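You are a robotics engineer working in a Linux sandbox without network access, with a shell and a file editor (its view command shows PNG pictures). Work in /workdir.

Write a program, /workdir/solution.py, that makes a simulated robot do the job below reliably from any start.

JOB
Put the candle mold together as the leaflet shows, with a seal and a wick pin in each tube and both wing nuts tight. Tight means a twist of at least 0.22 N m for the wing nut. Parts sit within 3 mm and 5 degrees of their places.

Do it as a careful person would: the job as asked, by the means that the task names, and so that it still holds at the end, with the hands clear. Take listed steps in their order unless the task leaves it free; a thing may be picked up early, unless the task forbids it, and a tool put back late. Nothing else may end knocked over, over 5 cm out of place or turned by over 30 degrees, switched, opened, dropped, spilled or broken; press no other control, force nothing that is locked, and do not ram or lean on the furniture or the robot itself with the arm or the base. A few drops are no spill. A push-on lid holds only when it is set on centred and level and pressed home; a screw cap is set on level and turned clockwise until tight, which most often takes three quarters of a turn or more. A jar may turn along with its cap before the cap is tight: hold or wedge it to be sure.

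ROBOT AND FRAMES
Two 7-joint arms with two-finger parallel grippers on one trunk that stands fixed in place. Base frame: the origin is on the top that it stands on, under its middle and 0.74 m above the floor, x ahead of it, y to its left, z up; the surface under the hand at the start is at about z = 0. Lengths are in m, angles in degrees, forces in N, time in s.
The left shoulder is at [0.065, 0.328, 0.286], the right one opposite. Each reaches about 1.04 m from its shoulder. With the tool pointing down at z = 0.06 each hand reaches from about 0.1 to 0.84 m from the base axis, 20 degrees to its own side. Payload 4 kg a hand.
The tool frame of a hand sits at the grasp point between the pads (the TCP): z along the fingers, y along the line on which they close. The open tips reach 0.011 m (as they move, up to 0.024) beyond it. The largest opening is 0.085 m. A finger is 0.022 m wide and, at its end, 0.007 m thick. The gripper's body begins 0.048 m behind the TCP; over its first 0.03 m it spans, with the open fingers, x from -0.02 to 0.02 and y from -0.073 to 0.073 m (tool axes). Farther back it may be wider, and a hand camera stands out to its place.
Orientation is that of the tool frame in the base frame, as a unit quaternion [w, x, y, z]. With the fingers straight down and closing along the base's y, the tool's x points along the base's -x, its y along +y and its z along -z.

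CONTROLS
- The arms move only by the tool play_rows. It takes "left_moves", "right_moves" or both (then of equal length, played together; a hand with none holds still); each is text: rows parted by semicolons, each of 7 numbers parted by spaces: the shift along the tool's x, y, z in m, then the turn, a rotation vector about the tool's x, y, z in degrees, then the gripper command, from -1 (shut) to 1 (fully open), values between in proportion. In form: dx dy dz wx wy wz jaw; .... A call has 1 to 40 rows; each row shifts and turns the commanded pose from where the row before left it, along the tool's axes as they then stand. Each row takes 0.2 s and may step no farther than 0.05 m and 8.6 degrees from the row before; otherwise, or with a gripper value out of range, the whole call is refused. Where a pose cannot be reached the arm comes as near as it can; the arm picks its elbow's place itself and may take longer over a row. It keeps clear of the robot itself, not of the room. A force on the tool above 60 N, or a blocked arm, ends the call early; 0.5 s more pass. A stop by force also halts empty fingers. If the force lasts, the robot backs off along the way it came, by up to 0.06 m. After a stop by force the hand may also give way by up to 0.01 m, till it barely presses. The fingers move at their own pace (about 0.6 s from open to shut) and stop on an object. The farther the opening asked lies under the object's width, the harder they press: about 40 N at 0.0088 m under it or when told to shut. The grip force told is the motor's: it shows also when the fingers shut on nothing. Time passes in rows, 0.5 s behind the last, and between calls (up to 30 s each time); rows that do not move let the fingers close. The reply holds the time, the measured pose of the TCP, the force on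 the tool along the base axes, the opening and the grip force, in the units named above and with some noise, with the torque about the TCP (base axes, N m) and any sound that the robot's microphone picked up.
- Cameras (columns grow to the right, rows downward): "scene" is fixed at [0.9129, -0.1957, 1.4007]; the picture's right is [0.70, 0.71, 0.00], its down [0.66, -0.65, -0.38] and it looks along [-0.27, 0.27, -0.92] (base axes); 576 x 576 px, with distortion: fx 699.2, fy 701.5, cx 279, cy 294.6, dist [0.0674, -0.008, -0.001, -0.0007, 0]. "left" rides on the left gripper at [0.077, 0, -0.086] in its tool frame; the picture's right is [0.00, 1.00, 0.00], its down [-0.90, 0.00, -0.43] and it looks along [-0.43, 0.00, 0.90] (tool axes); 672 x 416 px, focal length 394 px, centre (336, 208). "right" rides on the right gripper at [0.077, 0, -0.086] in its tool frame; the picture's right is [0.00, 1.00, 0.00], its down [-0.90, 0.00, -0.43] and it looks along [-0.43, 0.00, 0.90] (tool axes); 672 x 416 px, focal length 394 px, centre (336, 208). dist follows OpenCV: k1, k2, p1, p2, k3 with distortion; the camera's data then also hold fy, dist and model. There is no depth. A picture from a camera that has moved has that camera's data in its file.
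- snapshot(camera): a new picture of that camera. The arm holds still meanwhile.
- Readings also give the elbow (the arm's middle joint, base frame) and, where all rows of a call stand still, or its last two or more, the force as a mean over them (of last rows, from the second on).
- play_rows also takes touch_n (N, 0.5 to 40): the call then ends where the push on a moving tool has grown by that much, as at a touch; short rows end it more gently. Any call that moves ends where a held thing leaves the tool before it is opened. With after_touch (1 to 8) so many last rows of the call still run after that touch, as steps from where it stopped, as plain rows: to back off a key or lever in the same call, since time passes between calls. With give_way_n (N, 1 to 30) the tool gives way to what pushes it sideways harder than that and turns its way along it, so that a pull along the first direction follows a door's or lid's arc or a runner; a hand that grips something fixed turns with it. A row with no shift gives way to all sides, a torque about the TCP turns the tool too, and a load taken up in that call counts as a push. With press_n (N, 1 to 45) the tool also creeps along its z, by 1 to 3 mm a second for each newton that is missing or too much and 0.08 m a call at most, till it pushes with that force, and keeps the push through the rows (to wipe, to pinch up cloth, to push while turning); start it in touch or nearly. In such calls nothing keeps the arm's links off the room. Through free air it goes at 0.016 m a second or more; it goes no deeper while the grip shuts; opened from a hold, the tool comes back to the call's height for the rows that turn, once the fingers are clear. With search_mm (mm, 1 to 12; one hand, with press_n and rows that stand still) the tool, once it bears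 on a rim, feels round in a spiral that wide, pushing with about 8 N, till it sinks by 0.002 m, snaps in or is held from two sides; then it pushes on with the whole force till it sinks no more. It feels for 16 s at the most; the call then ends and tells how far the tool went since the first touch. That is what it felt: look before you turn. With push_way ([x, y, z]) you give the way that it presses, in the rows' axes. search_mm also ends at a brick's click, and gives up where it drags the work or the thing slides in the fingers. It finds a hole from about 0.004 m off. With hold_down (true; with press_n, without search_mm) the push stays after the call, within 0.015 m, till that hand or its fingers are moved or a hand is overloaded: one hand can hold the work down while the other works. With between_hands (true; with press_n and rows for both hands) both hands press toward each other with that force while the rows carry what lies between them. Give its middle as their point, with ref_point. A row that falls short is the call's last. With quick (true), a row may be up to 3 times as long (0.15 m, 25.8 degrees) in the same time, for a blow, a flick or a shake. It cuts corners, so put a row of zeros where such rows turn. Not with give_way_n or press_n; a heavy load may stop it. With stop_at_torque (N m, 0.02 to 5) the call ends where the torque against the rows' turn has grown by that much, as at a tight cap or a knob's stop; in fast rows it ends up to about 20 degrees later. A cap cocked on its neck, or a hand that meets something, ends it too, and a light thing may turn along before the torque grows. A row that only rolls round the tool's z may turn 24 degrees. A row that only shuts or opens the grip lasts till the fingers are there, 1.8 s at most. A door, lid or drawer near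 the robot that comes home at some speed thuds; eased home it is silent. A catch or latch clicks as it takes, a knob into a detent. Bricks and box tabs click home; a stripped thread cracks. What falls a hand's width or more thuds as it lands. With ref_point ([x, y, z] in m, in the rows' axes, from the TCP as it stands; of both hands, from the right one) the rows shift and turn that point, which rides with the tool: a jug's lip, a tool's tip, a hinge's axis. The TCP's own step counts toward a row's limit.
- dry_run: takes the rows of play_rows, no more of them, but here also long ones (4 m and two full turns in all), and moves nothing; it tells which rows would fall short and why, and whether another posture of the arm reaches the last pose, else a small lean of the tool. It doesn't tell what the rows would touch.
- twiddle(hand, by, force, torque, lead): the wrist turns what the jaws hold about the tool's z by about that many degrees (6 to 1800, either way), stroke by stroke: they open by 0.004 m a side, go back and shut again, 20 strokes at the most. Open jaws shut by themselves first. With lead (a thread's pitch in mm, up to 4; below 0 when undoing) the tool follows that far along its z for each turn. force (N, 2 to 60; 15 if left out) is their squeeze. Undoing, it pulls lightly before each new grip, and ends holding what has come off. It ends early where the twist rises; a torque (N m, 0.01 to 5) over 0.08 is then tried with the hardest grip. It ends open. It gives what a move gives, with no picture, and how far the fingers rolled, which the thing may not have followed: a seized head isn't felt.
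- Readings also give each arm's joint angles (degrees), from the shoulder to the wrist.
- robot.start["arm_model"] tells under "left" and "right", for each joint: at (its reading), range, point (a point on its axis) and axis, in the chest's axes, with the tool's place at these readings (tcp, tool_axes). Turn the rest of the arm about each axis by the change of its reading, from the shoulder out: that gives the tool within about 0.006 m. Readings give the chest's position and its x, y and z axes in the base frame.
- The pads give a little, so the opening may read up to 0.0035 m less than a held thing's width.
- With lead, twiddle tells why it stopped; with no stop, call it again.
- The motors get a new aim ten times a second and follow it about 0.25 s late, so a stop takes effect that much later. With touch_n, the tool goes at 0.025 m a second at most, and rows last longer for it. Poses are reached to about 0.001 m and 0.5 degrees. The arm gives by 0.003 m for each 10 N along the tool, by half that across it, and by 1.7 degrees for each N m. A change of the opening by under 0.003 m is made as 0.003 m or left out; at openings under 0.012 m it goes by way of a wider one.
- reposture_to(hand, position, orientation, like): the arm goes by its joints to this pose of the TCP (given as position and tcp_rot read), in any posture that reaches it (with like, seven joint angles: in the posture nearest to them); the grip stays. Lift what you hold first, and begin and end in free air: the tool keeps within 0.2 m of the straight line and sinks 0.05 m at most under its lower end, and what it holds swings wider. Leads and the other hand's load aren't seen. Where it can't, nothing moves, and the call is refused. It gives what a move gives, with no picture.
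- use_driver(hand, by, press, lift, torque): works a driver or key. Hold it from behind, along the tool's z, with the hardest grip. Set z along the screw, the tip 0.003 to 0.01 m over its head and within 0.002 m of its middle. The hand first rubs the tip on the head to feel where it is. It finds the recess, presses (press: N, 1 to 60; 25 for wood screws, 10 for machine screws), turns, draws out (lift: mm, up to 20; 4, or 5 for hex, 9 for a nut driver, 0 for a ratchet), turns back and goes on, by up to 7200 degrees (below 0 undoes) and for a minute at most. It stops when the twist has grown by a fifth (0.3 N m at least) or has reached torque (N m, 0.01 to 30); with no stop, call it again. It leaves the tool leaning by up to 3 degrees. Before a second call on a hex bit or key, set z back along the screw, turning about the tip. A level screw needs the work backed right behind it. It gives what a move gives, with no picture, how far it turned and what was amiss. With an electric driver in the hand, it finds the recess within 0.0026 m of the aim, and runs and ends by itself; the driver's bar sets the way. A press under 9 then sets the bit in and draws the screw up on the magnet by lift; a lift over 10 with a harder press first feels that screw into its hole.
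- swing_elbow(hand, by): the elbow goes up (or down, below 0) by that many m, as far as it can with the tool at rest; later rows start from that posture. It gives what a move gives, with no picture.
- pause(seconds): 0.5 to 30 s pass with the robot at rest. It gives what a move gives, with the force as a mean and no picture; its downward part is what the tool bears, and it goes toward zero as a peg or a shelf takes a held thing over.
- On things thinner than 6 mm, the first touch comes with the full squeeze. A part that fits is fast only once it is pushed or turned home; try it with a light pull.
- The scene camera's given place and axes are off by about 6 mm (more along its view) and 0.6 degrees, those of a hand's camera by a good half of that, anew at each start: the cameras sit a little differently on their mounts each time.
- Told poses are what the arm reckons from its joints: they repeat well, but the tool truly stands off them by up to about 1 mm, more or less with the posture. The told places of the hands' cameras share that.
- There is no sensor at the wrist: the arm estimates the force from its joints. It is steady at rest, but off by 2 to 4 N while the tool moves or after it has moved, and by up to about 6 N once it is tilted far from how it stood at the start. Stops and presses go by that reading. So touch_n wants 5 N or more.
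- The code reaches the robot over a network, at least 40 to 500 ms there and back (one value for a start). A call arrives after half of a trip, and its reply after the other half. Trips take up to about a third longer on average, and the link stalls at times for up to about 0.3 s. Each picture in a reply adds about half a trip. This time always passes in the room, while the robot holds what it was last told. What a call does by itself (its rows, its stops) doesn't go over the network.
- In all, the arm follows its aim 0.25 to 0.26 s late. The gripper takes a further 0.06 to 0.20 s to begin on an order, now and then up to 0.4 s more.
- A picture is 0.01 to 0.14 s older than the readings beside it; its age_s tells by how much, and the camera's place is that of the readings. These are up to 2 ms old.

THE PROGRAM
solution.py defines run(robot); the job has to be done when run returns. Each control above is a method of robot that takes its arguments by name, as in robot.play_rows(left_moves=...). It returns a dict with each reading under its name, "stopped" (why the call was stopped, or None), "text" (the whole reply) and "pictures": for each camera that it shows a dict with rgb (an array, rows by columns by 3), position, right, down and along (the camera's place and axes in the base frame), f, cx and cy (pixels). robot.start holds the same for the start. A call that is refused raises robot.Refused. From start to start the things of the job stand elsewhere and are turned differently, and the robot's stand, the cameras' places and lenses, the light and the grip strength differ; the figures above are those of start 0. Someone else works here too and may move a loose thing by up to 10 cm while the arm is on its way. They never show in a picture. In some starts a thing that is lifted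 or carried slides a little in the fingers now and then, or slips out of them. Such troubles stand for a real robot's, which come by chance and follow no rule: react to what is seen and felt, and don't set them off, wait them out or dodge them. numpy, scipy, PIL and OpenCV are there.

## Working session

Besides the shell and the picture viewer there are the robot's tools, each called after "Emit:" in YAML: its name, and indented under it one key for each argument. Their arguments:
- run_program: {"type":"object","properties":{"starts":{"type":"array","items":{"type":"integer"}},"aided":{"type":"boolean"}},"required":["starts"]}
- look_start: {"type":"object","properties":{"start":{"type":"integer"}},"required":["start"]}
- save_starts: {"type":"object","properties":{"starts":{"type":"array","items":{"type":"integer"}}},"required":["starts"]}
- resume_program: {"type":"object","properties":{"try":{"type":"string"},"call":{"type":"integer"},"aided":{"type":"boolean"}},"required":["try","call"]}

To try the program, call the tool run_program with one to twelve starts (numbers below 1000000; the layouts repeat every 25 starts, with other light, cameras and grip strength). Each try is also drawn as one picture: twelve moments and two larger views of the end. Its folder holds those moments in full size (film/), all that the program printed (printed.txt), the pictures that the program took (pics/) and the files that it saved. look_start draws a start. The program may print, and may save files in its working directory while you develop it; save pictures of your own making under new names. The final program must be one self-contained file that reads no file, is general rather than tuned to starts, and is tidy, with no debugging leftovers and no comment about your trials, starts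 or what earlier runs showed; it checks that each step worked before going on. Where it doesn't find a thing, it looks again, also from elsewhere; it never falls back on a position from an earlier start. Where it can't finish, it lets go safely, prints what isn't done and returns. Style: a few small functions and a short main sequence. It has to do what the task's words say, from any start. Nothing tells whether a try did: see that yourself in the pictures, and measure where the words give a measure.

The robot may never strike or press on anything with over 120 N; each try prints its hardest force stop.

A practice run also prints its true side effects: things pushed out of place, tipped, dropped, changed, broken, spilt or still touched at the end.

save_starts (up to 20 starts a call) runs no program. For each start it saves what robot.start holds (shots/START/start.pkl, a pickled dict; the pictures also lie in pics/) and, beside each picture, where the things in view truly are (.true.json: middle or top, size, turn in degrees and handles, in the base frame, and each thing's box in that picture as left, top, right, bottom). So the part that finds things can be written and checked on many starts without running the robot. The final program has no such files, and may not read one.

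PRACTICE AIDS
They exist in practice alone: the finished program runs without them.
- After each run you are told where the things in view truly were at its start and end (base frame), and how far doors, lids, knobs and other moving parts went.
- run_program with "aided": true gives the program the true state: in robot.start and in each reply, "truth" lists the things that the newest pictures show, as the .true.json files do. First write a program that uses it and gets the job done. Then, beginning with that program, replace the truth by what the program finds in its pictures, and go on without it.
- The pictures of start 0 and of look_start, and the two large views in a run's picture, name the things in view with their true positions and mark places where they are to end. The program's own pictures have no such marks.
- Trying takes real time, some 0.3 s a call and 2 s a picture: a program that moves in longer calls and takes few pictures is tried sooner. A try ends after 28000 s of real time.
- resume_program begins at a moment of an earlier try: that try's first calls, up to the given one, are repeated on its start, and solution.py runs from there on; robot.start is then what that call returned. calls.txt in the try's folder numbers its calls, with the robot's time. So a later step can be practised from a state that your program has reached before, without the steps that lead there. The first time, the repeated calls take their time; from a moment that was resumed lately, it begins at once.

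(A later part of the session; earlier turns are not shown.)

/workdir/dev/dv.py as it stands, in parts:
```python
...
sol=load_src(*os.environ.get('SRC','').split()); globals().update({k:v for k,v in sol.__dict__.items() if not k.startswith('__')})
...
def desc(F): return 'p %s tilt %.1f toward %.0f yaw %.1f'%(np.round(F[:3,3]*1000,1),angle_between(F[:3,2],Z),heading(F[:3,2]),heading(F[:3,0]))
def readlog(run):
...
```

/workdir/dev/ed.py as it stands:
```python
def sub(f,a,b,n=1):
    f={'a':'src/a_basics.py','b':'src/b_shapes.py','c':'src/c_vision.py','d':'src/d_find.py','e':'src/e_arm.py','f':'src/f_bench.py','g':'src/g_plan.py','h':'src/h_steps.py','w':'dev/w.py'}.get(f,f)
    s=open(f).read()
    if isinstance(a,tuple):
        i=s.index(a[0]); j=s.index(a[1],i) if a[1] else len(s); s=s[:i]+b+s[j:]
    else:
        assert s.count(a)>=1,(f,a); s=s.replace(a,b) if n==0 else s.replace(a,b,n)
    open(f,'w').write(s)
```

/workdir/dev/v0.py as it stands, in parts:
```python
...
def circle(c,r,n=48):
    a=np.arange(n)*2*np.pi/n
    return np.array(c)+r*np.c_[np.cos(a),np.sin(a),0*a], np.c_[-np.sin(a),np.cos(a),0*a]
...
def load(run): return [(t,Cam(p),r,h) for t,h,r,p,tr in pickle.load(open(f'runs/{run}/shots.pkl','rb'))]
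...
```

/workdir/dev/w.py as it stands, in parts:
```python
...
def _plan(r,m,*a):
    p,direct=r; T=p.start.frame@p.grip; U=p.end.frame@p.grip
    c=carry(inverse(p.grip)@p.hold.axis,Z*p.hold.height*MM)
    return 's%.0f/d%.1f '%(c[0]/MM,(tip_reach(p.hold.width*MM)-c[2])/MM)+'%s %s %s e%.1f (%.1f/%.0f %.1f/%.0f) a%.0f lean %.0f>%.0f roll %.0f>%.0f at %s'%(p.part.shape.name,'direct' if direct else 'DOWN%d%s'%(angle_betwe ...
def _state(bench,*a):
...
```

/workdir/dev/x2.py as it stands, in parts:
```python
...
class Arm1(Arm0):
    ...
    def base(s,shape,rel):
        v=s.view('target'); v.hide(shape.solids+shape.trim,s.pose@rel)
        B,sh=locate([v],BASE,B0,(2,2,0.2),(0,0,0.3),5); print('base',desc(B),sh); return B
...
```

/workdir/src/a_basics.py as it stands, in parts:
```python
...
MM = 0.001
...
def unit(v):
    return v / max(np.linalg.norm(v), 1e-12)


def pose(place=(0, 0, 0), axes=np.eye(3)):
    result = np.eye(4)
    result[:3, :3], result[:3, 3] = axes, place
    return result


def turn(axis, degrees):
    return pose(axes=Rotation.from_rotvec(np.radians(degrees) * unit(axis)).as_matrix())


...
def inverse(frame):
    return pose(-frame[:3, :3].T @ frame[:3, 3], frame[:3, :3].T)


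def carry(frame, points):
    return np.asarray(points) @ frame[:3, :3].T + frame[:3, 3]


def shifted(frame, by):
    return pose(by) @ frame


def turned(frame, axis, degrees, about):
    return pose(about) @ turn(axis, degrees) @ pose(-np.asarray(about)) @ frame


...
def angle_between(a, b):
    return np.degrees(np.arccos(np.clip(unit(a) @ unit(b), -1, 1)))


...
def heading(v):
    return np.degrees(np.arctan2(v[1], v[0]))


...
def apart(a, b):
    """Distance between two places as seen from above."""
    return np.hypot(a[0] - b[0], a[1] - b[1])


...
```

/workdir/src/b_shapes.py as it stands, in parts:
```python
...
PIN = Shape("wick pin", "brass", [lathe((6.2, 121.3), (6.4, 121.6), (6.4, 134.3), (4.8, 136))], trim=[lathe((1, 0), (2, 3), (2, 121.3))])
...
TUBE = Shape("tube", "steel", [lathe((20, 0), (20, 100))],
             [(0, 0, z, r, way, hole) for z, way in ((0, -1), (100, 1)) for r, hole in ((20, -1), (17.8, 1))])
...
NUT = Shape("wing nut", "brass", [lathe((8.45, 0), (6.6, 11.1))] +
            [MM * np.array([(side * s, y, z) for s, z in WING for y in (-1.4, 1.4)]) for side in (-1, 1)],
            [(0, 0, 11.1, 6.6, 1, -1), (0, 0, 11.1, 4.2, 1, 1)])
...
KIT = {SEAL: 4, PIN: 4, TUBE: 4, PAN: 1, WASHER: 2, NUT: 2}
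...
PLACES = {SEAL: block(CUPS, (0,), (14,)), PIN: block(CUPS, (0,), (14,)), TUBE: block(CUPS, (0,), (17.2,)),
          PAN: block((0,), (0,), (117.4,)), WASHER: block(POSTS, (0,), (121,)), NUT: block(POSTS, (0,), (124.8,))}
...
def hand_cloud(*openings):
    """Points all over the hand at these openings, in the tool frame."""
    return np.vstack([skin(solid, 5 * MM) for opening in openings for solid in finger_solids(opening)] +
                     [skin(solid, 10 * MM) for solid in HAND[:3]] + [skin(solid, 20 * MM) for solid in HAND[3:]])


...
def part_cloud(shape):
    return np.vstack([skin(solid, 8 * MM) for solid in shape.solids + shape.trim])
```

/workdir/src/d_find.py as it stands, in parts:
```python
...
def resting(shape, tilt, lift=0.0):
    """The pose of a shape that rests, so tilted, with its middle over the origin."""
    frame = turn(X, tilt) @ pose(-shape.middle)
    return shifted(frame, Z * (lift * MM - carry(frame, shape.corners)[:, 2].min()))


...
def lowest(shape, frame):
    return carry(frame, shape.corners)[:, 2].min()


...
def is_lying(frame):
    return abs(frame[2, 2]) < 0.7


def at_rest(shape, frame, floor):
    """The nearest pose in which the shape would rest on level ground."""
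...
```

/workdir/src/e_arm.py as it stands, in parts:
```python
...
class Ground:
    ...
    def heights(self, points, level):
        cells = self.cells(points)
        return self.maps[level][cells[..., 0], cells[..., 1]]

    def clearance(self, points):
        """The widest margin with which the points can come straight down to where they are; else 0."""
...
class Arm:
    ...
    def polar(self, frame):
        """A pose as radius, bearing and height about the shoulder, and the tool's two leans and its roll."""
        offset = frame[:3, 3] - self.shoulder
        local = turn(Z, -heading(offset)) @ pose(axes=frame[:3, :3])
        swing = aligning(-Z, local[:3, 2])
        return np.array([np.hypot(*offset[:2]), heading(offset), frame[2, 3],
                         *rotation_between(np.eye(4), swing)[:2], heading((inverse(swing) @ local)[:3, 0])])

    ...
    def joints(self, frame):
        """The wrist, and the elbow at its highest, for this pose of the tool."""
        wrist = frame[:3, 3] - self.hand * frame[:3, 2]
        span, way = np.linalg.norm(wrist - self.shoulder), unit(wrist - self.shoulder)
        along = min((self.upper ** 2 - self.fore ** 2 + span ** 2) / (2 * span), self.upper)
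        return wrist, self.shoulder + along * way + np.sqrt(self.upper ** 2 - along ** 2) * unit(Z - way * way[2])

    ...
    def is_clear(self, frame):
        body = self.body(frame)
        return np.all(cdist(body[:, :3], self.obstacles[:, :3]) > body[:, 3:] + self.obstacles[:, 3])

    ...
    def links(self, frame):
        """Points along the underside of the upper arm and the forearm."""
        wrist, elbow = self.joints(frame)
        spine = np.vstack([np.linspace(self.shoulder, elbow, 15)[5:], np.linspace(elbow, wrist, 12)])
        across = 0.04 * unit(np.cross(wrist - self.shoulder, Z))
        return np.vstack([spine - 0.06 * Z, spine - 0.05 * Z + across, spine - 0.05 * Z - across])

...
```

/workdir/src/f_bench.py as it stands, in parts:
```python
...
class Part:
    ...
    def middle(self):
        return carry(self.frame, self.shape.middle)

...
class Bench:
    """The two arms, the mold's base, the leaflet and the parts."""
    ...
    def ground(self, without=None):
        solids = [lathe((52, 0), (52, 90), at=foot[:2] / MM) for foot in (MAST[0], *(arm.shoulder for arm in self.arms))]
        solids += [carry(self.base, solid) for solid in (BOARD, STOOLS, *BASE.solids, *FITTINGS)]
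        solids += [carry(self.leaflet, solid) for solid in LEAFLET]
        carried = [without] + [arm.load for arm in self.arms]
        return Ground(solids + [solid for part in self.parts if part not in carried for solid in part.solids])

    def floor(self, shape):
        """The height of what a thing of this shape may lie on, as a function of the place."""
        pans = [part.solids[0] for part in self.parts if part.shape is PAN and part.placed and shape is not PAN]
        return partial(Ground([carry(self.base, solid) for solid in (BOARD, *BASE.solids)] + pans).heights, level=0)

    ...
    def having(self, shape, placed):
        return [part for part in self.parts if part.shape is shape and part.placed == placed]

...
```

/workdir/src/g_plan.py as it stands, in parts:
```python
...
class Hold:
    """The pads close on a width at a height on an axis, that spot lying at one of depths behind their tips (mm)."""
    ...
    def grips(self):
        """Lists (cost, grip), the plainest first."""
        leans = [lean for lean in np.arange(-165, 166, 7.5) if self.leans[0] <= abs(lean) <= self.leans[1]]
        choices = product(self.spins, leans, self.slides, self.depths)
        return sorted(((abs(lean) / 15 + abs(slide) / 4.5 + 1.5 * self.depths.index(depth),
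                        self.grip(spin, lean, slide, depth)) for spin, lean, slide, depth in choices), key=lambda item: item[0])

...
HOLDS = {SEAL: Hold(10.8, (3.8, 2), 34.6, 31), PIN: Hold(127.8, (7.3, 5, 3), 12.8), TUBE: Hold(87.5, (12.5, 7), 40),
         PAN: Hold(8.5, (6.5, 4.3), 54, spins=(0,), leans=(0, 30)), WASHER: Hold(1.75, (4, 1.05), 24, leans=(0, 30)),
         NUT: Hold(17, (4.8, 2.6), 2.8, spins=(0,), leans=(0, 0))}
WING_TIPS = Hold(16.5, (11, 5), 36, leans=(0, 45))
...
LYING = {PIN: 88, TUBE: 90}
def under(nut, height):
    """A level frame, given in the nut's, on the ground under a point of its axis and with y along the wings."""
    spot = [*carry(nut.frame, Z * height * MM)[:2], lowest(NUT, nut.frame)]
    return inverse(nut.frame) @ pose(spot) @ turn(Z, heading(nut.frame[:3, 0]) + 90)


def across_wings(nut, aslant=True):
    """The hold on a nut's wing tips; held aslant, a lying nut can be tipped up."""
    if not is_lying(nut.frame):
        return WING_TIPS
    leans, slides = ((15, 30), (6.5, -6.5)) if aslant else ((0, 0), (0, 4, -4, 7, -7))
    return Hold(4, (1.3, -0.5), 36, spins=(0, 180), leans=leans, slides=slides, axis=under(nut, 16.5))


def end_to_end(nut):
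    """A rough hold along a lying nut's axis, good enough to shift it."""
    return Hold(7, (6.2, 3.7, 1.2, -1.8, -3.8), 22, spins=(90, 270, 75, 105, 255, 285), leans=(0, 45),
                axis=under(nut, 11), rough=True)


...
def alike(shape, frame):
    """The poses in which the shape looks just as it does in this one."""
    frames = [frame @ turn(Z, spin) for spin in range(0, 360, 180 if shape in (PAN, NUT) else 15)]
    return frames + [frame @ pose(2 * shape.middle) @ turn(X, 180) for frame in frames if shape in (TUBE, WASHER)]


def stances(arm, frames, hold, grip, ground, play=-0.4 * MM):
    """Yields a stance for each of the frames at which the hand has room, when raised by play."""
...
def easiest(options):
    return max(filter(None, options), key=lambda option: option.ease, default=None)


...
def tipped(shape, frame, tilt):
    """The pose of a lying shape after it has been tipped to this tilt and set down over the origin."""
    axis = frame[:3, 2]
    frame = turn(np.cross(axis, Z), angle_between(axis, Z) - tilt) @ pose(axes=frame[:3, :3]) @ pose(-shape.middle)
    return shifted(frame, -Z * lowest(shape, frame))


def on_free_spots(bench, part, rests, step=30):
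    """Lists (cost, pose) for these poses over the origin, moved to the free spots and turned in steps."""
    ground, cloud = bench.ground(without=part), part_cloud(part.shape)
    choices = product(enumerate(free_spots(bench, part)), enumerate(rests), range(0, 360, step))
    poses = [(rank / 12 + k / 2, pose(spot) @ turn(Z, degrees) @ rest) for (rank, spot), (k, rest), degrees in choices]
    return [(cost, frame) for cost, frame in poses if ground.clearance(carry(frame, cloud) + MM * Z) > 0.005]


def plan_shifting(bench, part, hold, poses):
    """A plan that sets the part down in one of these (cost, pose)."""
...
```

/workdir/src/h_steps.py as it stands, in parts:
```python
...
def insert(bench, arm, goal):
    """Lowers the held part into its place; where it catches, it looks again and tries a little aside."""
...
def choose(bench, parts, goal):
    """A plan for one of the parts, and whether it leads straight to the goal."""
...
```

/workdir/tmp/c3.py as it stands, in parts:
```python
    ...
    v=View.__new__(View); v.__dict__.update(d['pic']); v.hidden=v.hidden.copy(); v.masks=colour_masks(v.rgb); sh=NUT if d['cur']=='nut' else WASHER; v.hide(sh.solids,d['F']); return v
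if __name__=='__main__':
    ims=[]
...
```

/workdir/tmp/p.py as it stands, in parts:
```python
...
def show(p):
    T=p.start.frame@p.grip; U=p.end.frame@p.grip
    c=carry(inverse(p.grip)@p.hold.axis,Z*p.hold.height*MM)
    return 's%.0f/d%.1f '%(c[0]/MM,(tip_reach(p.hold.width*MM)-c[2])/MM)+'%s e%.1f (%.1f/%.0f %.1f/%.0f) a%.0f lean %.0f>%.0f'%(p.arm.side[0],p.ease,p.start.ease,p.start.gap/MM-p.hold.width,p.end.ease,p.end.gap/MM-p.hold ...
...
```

View /workdir/tmp/o.png

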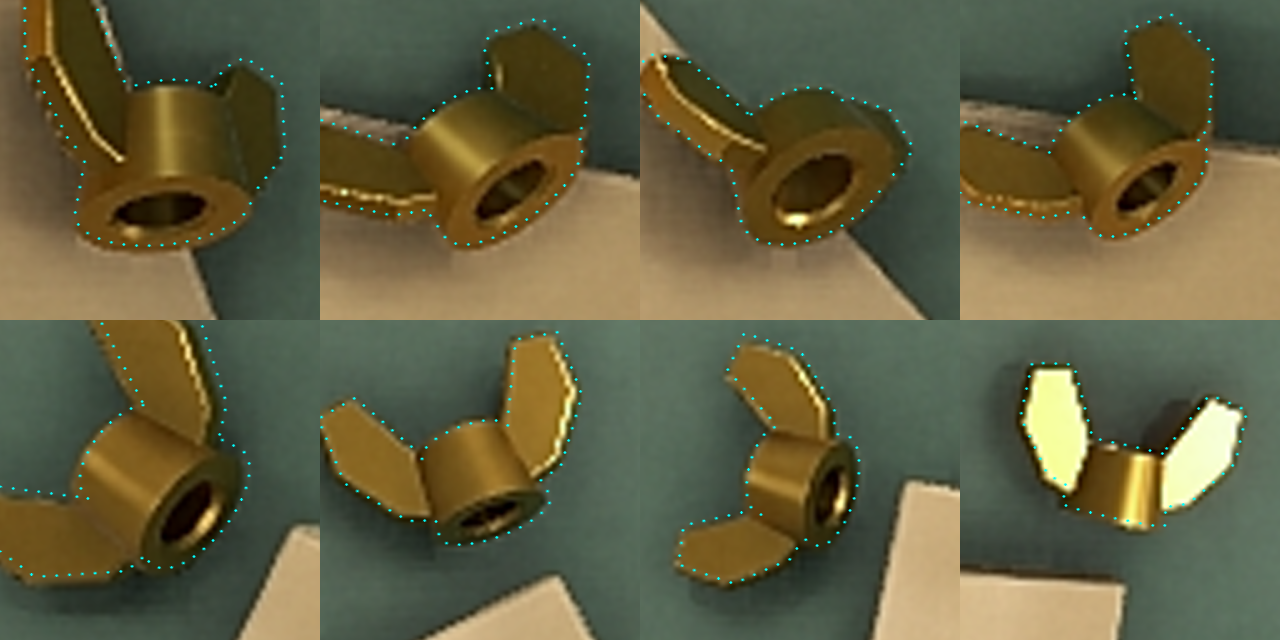

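```bash
cd /workdir && cat > tmp/st.py <<'E'
import sys,time; sys.path.insert(0,'dev'); sys.path.insert(0,'tmp')
from p import *
def bench_at(run,call):
    st=readlog(run)[0][3]
    if 'arm_model' not in st: st=readlog('032_start72')[0][3]
    s=pickle.load(open(f'runs/{run}/state_{call}.pkl','rb'))
    b=sol.Bench(types.SimpleNamespace(start=st)); b.base=s['base']; b.leaflet=s['leaflet']
    b.arms.sort(key=lambda arm: apart(arm.shoulder,b.base[:3,3]))
    b.parts=[sol.Part({x.name:x for x in KIT}[n],f,p) for n,f,p in s['parts']]; return b
E
cat > tmp/n72b.py <<'E'
import sys; sys.path.insert(0,'tmp')
from st import *
from collections import Counter
b=bench_at('032_start72',476)
for a in b.arms: print(a.side,a.shoulder,a.upper,a.fore,a.hand)
def why(arm,frame):
    wrist, elbow = arm.joints(frame)
    across = unit(np.cross(wrist - arm.shoulder, Z))
    if (elbow - arm.shoulder) @ np.cross(Z, across)<.03: return 'elbowahead'
    d=np.linalg.norm(wrist - arm.shoulder)
    if d<.27: return 'near'
    if d>arm.upper+arm.fore-.012: return 'far'
    hinge = np.cross(frame[:3, 2], unit(wrist - elbow))
    if hinge@across<=.25: return 'hinge'
    if angle_between(wrist - elbow, frame[:3, 2]) >= 108: return 'bend'
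    if angle_between(hinge, frame[:3, 1]) >= 155 or abs(arm.polar(frame)[5]) >= 150: return 'roll'
    if not arm.is_clear(frame): return 'body'
for nut in b.having(NUT,False):
    g=b.ground(without=nut); print(desc(nut.frame))
    for name,hold in (('aslant',across_wings(nut)),('flat',across_wings(nut,False)),('ends',end_to_end(nut))):
        for arm in b.arms:
            c=Counter()
            for cost,grip in hold.grips():
                for f in alike(NUT,nut.frame):
                    T=f@grip; w=why(arm,T)
                    if not w:
                        w2=why(arm,shifted(T,Z*(.18-f[2,3])))
                        w='up:'+w2 if w2 else 'hand' if not g.clearance(carry(T,hand_cloud(hold.width*MM,(hold.width+8)*MM))) else 'links' if not g.clearance(arm.links(T)) else 'OK'
                    c[w]+=1
            print('  ',name,arm.side,dict(c))
E
python tmp/n72b.py
```

```text
left [0.0602 0.33   0.2857] 0.4209010097398199 0.3143566286878646 0.3095000323101761
right [ 0.0602 -0.33    0.2857] 0.4208389002932119 0.31445513193458935 0.3095005977377103
p [ 167.8 -152.8   22. ] tilt 132.0 toward -78 yaw -3.9
   aslant left {'hinge': 56, 'roll': 14, 'body': 12, 'hand': 2, 'near': 12}
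   aslant right {'hand': 24, 'roll': 24, 'near': 24, 'bend': 24}
   flat left {'roll': 10, 'hinge': 20, 'hand': 10}
   flat right {'near': 20, 'roll': 10, 'up:bend': 10}
   ends left {'hand': 1536, 'hinge': 2050, 'body': 138, 'OK': 176}
   ends right {'near': 1322, 'up:bend': 649, 'bend': 720, 'body': 377, 'roll': 469, 'hand': 357, 'OK': 6}
p [857.7 309.8   8.4] tilt 98.0 toward 42 yaw 131.8
   aslant left {'far': 84, 'up:far': 4, 'hand': 4, 'OK': 4}
   aslant right {'far': 96}
   flat left {'far': 40}
   flat right {'far': 40}
   ends left {'far': 3538, 'up:far': 102, 'hand': 210, 'hinge': 50}
   ends right {'far': 3900}
```

```bash
cd /workdir && ls runs | sed 's/.*_start//' | awk '{print $1%25}' | sort -n | uniq -c | awk '{printf "%s:%s ",$2,$1}'; echo; python - <<'E'
import glob,pickle,os,re
best={}
for d in sorted(glob.glob('/workdir/runs/*')):
    fs=sorted(glob.glob(d+'/state_*.pkl'),key=lambda f:int(re.findall(r'state_(\d+)',f)[0]))
    if not fs: continue
    s=pickle.load(open(fs[0],'rb'))
    if len(s['parts'])==17 and not any(p for _,_,p in s['parts']): best[int(d.split('start')[-1])%25]=(os.path.basename(d),int(re.findall(r'state_(\d+)',fs[0])[0]))
print(sorted(best.items()))
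pickle.dump(best,open('/workdir/tmp/firsts.pkl','wb'))
E
ls shots | tr '\n' ' '
```

```text
0:21 1:1 2:4 3:1 4:2 5:3 6:3 7:4 8:1 9:4 10:2 11:1 13:6 14:1 15:4 16:4 17:1 19:1 21:1 22:1 23:4 24:2 
[(0, ('031_start50', 59)), (1, ('028_start1', 58)), (2, ('026_start27', 59)), (3, ('031_start53', 59)), (4, ('024_start4', 89)), (5, ('024_start5', 59)), (6, ('031_start56', 59)), (7, ('026_start32', 59)), (8, ('026_start33', 90)), (9, ('032_start59', 58)), (10, ('028_start10', 59)), (11, ('031_start61', 60)), (13, ('024_start13', 59)), (14, ('032_start64', 59)), (15, ('028_start40', 58)), (16, ('032_start66', 59)), (17, ('032_start67', 58)), (19, ('032_start69', 60)), (21, ('028_start21', 59)), (22, ('032_start72', 59)), (23, ('024_start23', 59)), (24, ('026_start49', 58))]
0 1 10 11 13 14 15 16 17 18 19 2 21 22 23 24 3 4 5 6 7 8 9 
```

```bash
cd /workdir && cat > tmp/dist.py <<'E'
import sys; sys.path.insert(0,'tmp')
from st import *
F=pickle.load(open('tmp/firsts.pkl','rb'))
im=np.full((700,1300,3),255,np.uint8)
def px(p): return (int(650+p[0]*1000),int(330-p[1]*1000))
cv2.rectangle(im,px((-.4,-.17)),px((.4,.11)),(0,0,0))
col={'seal':(255,0,0),'wick pin':(0,160,0),'tube':(120,120,120),'pan':(200,100,0),'washer':(0,0,0),'wing nut':(0,0,255)}
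for k,(run,call) in sorted(F.items()):
    s=pickle.load(open(f'runs/{run}/state_{call}.pkl','rb')); B=s['base']; o=[]
    for n,f,p in s['parts']:
        sh={x.name:x for x in KIT}[n]; m=carry(inverse(B)@f,sh.middle); t=angle_between(f[:3,2],Z)
        cv2.circle(im,px(m),4,col[n],-1 if t>20 else 1)
        if t>20: cv2.line(im,px(m),px(m+.02*(inverse(B)@f)[:3,2]),col[n]); o.append('%s%.0f'%(n[-4:],t))
    print(k,np.round(B[:2,3],2),round(heading(B[:3,0])),*o)
cv2.imwrite('tmp/o.png',im[...,::-1])
E
python tmp/dist.py
```

```text
0 [0.51 0.19] 52  nut114  nut98
1 [0.45 0.13] 54 seal157  nut113  nut114
2 [0.49 0.08] 34  nut99  nut98
3 [0.47 0.16] 47  nut114  nut98
4 [0.49 0.08] 36 tube90  nut113  nut85
5 [0.47 0.12] 46 tube90  nut95  nut114
6 [0.47 0.11] 39 tube90  nut101  nut113
7 [0.43 0.07] 34  nut98  nut98
8 [0.41 0.06] 38 tube90  nut98  nut112
9 [0.44 0.08] 81  nut114  nut114
10 [0.45 0.09] 53 pan22  nut114  nut98
11 [0.51 0.19] 49 tube90  nut99  nut113
13 [0.47 0.16] 52  nut114  nut99
14 [0.47 0.14] 48 seal22 tube90  nut114  nut98
15 [0.41 0.1 ] 44 tube90  nut114  nut99
16 [0.45 0.07] 76  nut98  nut101
17 [0.47 0.13] 43 tube90  nut129  nut114
19 [0.44 0.12] 54  nut114  nut92
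21 [0.48 0.12] 42 tube90  nut114  nut98
22 [0.46 0.12] 48  nut132  nut98
23 [0.49 0.1 ] 38 seal25  nut93  nut101
24 [0.4  0.08] 41  nut113  nut90
```

View /workdir/tmp/o.png

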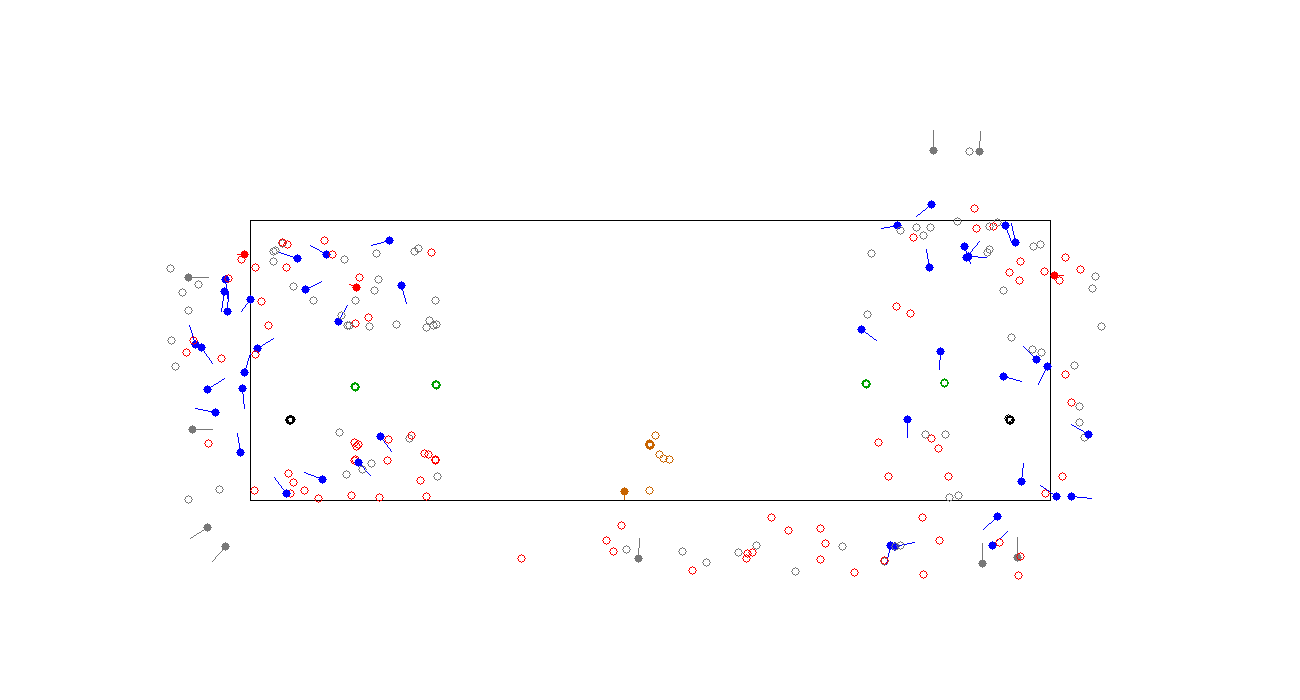

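```bash
cd /workdir && PYTHONPATH=dev python - <<'E'
from ed import sub
sub('g','''    leans, slides = ((15, 30), (6.5, -6.5)) if aslant else ((0, 0), (0, 4, -4, 7, -7))
''','''    leans, slides = ((15, 30), (6.5, -6.5)) if aslant else ((0, 45), (0, 4, -4, 7, -7))
''')
sub('g','''        rest, holds, later = tipped(NUT, part.frame, 97), [across_wings(part, aslant=False), end_to_end(part)], WING_TIPS
    elif shape in LYING:
        rest, holds, later = resting(shape, LYING[shape]), [HOLDS[shape]], HOLDS[shape]
    else:
        return None
    for cost, frame in on_free_spots(bench, part, [rest]):
''','''        rests = [tipped(NUT, part.frame, tilt) for tilt in (97, angle_between(part.frame[:3, 2], Z))]
        holds, later = [across_wings(part, aslant=False), end_to_end(part)], WING_TIPS
    elif shape in LYING:
        rests, holds, later = [resting(shape, LYING[shape])], [HOLDS[shape]], HOLDS[shape]
    else:
        return None
    for cost, frame in on_free_spots(bench, part, rests):
''')
E
cat > tmp/mc.py <<'E'
import sys; sys.path.insert(0,'tmp')
from st import *
F=pickle.load(open('tmp/firsts.pkl','rb')); S={x.name:x for x in KIT}
shape=S[sys.argv[1]]; N=int(sys.argv[2]); seed=int(sys.argv[3]) if len(sys.argv)>3 else 0
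B={k:bench_at(*v) for k,v in F.items()}
poses=[(k,inverse(b.base)@p.frame) for k,b in B.items() for p in b.having(shape,False)]
def case(i):
    rng=np.random.default_rng(i)
    while True:
        k=list(B)[rng.integers(len(B))]; b=B[k]; j,f=poses[rng.integers(len(poses))]
        if rng.random()<.5: f=pose([0,-.06,0])@turn(Z,180)@f
        f=b.base@f; m=carry(f,shape.middle)
        order=list(KIT); b.parts=[sol.Part(s,b.base@pose(p),True) for s in order[:order.index(shape)] for p in PLACES[s]]
        g=b.ground(); f2=turned(f,Z,rng.uniform(0,360),m); fl=b.floor(shape)
        if np.ptp(fl(carry(f,shape.corners)))==0 and np.ptp(fl(carry(f2,shape.corners)))==0: f=f2
        P=carry(f,part_cloud(shape))
        if .2<np.hypot(*m[:2])<.93 and np.all(g.heights(P,2)<.012) and np.all(g.heights(P,4)<.05): return k,j,b,f
def one(i):
    k,j,b,f=case(i); part=sol.Part(shape,f); b.parts.append(part); t=time.time()
    out='%d L%d from %d at %s board %s tilt %.0f>%.0f'%(i,k,j,np.round(part.middle[:2],2),np.round(carry(inverse(b.base),part.middle)[:2],3),angle_between(f[:3,2],Z),heading(f[:3,2])); worst=9
    for n in range(5):
        try: p,direct=sol.choose(b,[part],b.base@pose(PLACES[shape][i%len(PLACES[shape])]))
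        except Trouble: return -99,out+' NONE',time.time()-t
        out+=' | '+('' if direct else 'DOWN%d%s '%(angle_between(p.end.frame[:3,2],Z),'R'*p.hold.rough))+show(p); worst=min(worst,p.ease)
        if direct: return worst,out,time.time()-t
        part.frame=at_rest(shape,p.end.frame,b.floor(shape))
        if shape is NUT and is_lying(part.frame):
            part.frame=at_rest(NUT,turned(part.frame,part.frame[:3,2],-np.degrees(np.arctan(part.frame[2,0]/part.frame[2,1])),part.middle),b.floor(NUT))
    return -98,out+' LOOP',time.time()-t
if __name__=='__main__':
    with Pool(2) as p: R=p.map(one,[int(a) for a in sys.argv[4:]] or range(seed,seed+N),1)
    for w,o,t in R:
        if w<-90 or sys.argv[4:]: print(o[:300],'%.0fs'%t)
    print(len(R),'none',sum(w<-90 for w,_,_ in R),'rough',sum('R ' in o for _,o,_ in R),'lay',sum(o.count('DOWN')>1+(shape is NUT) for _,o,_ in R),'max time %.0f'%max(t for _,_,t in R))
E
export OMP_NUM_THREADS=1 OPENBLAS_NUM_THREADS=1; time python tmp/mc.py "wing nut" 200
```

```text
9 L1 from 17 at [ 0.44 -0.16] board [-0.247 -0.164] tilt 129>66 NONE 6s
10 L14 from 22 at [0.8  0.38] board [ 0.4  -0.09] tilt 132>102 NONE 1s
13 L17 from 17 at [0.57 0.37] board [0.247 0.104] tilt 129>-125 NONE 6s
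20 L17 from 7 at [0.85 0.34] board [ 0.425 -0.111] tilt 98>-175 NONE 1s
34 L2 from 17 at [0.63 0.31] board [0.247 0.104] tilt 129>-134 NONE 5s
117 L2 from 17 at [ 0.38 -0.2 ] board [-0.247 -0.164] tilt 129>46 NONE 5s
119 L1 from 22 at [ 0.19 -0.17] board [-0.4   0.03] tilt 132>-71 NONE 6s
133 L21 from 22 at [ 0.16 -0.12] board [-0.4   0.03] tilt 132>-84 NONE 5s
134 L14 from 22 at [ 0.18 -0.14] board [-0.4   0.03] tilt 132>-78 NONE 6s
158 L1 from 22 at [ 0.19 -0.17] board [-0.4   0.03] tilt 132>-71 NONE 6s
194 L19 from 17 at [0.5  0.38] board [0.247 0.104] tilt 129>-114 NONE 6s
196 L5 from 17 at [ 0.42 -0.17] board [-0.247 -0.164] tilt 129>57 NONE 7s
200 none 12 rough 50 lay 0 max time 7
real	3m27.939s
user	5m48.793s
sys	0m3.382s
```

```bash
cd /workdir && PYTHONPATH=dev python - <<'E'
from ed import sub
sub('g',('def end_to_end(nut):','@dataclass\nclass Stance'),'''def rough_holds(nut):
    """Holds along a lying nut's axis and corner to corner, good enough to shift it."""
    return [Hold(7, (6.2, 3.7, 1.2, -1.8, -3.8), width, spins=spins, leans=(0, 45), axis=under(nut, 11), rough=True)
            for width, spins in ((22, (90, 270, 75, 105, 255, 285)), (34, (45, 135, 225, 315)))]


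''')
sub('g',('    if shape is NUT and is_lying(part.frame):\n        rests = [tipped(NUT, part.frame, tilt) for tilt in (97','        if handy:'),'''    if shape is NUT and is_lying(part.frame):
        rests = [tipped(NUT, part.frame, tilt) for tilt in (LYING[NUT], angle_between(part.frame[:3, 2], Z))]
        holds, later = [across_wings(part, aslant=False), *rough_holds(part)], WING_TIPS
    elif shape in (PIN, TUBE):
        rests, holds, later = [resting(shape, LYING[shape])], [HOLDS[shape]], HOLDS[shape]
    else:
        return None
    for cost, frame in on_free_spots(bench, part, rests):
        spot = pose([*carry(frame, shape.middle)[:2], lowest(shape, frame)])
        flat = spot @ turn(Z, heading(frame[:3, 2]) + 90) @ resting(shape, LYING[shape])
        handy = easiest(stance for side in (-1, 1) for stance in stances(
            bench.arms[0], [flat, flat @ turn(Z, 180)], later, later.grip(90, 52.5 * side, -7 * side, 0), ground, 8 * MM))
''')
sub('g','''    return easiest(plan_shifting(bench, part, hold, poses) for hold in holds)''','''    return next(filter(None, (plan_shifting(bench, part, hold, poses) for hold in holds)), None)''')
sub('g','LYING = {PIN: 88, TUBE: 90}','LYING = {PIN: 88, TUBE: 90, NUT: 97}')
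E
cat dev/ed.py; sed -n 50,66p src/g_plan.py; export OMP_NUM_THREADS=1 OPENBLAS_NUM_THREADS=1; time python tmp/mc.py "wing nut" 0 0 9 10 13 20 34 117 119 133 134
```

```text
def sub(f,a,b,n=1):
    f={'a':'src/a_basics.py','b':'src/b_shapes.py','c':'src/c_vision.py','d':'src/d_find.py','e':'src/e_arm.py','f':'src/f_bench.py','g':'src/g_plan.py','h':'src/h_steps.py','w':'dev/w.py'}.get(f,f)
    s=open(f).read()
    if isinstance(a,tuple):
        i=s.index(a[0]); j=s.index(a[1],i) if a[1] else len(s); s=s[:i]+b+s[j:]
    else:
        assert s.count(a)>=1,(f,a); s=s.replace(a,b) if n==0 else s.replace(a,b,n)
    open(f,'w').write(s)

def across_wings(nut, aslant=True):
    """The hold on a nut's wing tips; held aslant, a lying nut can be tipped up."""
    if not is_lying(nut.frame):
        return WING_TIPS
    leans, slides = ((15, 30), (6.5, -6.5)) if aslant else ((0, 45), (0, 4, -4, 7, -7))
    return Hold(4, (1.3, -0.5), 36, spins=(0, 180), leans=leans, slides=slides, axis=under(nut, 16.5))


def rough_holds(nut):
    """Holds along a lying nut's axis and corner to corner, good enough to shift it."""
    return [Hold(7, (6.2, 3.7, 1.2, -1.8, -3.8), width, spins=spins, leans=(0, 45), axis=under(nut, 11), rough=True)
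            for width, spins in ((22, (90, 270, 75, 105, 255, 285)), (34, (45, 135, 225, 315)))]


@dataclass
class Stance:
9 L1 from 17 at [ 0.44 -0.16] board [-0.247 -0.164] tilt 129>66 | DOWN128R s0/d-1.8 l e2.1 (3.7/16 2.9/16) a129 lean 0>0 | DOWN37 s6/d1.3 l e2.1 (3.0/16 2.0/16) a92 lean 23>55 | s0/d4.8 l e7.2 (3.7/16 3.5/16) a0 lean 0>0 3s
10 L14 from 22 at [0.8  0.38] board [ 0.4  -0.09] tilt 132>102 | DOWN132R s-7/d-3.8 l e-2.4 (3.5/16 2.6/16) a130 lean 15>15 | DOWN36 s6/d1.3 l e2.2 (3.1/16 2.0/16) a92 lean 23>55 | s0/d4.8 l e7.1 (3.7/16 3.4/16) a0 lean 0>0 3s
13 L17 from 17 at [0.57 0.37] board [0.247 0.104] tilt 129>-125 | DOWN128R s-0/d-1.8 l e1.9 (3.6/16 2.8/16) a129 lean 0>0 | DOWN36 s6/d1.3 l e1.9 (2.8/16 2.0/16) a92 lean 23>55 | s0/d4.8 l e7.3 (3.8/16 3.5/16) a0 lean 0>0 3s
20 L17 from 7 at [0.85 0.34] board [ 0.425 -0.111] tilt 98>-175 | DOWN97R s-7/d3.7 l e0.5 (3.1/16 2.5/16) a77 lean 30>29 | DOWN29 s6/d1.3 l e3.1 (3.0/16 2.6/16) a83 lean 15>53 | s0/d4.8 l e7.1 (3.7/16 3.4/16) a0 lean 0>0 2s
34 L2 from 17 at [0.63 0.31] board [0.247 0.104] tilt 129>-134 | DOWN128R s-0/d-1.8 l e2.0 (3.6/16 2.9/16) a129 lean 0>0 | DOWN36 s6/d1.3 l e2.0 (2.9/16 2.0/16) a92 lean 23>54 | s0/d4.8 l e7.2 (3.8/16 3.4/16) a0 lean 0>0 3s
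117 L2 from 17 at [ 0.38 -0.2 ] board [-0.247 -0.164] tilt 129>46 | DOWN128R s0/d-1.8 l e2.2 (3.7/16 2.9/16) a129 lean 0>0 | DOWN36 s6/d1.3 l e2.0 (3.0/16 2.0/16) a92 lean 23>55 | s0/d4.8 l e7.3 (3.8/16 3.5/16) a0 lean 0>0 3s
119 L1 from 22 at [ 0.19 -0.17] board [-0.4   0.03] tilt 132>-71 | DOWN132R s-0/d-1.8 l e1.9 (3.5/16 2.9/16) a132 lean 0>0 | DOWN36 s7/d1.3 l e2.1 (3.1/16 2.0/16) a92 lean 22>55 | s0/d4.8 l e7.3 (3.8/16 3.5/16) a0 lean 0>0 3s
133 L21 from 22 at [ 0.16 -0.12] board [-0.4   0.03] tilt 132>-84 | DOWN132R s0/d-1.8 l e1.8 (3.5/16 2.8/16) a132 lean 0>0 | DOWN36 s6/d1.3 l e2.0 (2.9/16 2.1/16) a92 lean 22>55 | s0/d4.8 l e7.2 (3.7/16 3.5/16) a0 lean 0>0 3s
134 L14 from 22 at [ 0.18 -0.14] board [-0.4   0.03] tilt 132>-78 | DOWN132R s-0/d-1.8 l e1.8 (3.5/16 2.8/16) a132 lean 0>0 | DOWN36 s6/d1.3 l e2.0 (2.9/16 2.0/16) a92 lean 23>55 | s0/d4.8 l e7.1 (3.7/16 3.4/16) a0 lean 0>0 3s
9 none 0 rough 9 lay 0 max time 3
real	1m6.824s
user	1m13.613s
sys	0m2.745s
```

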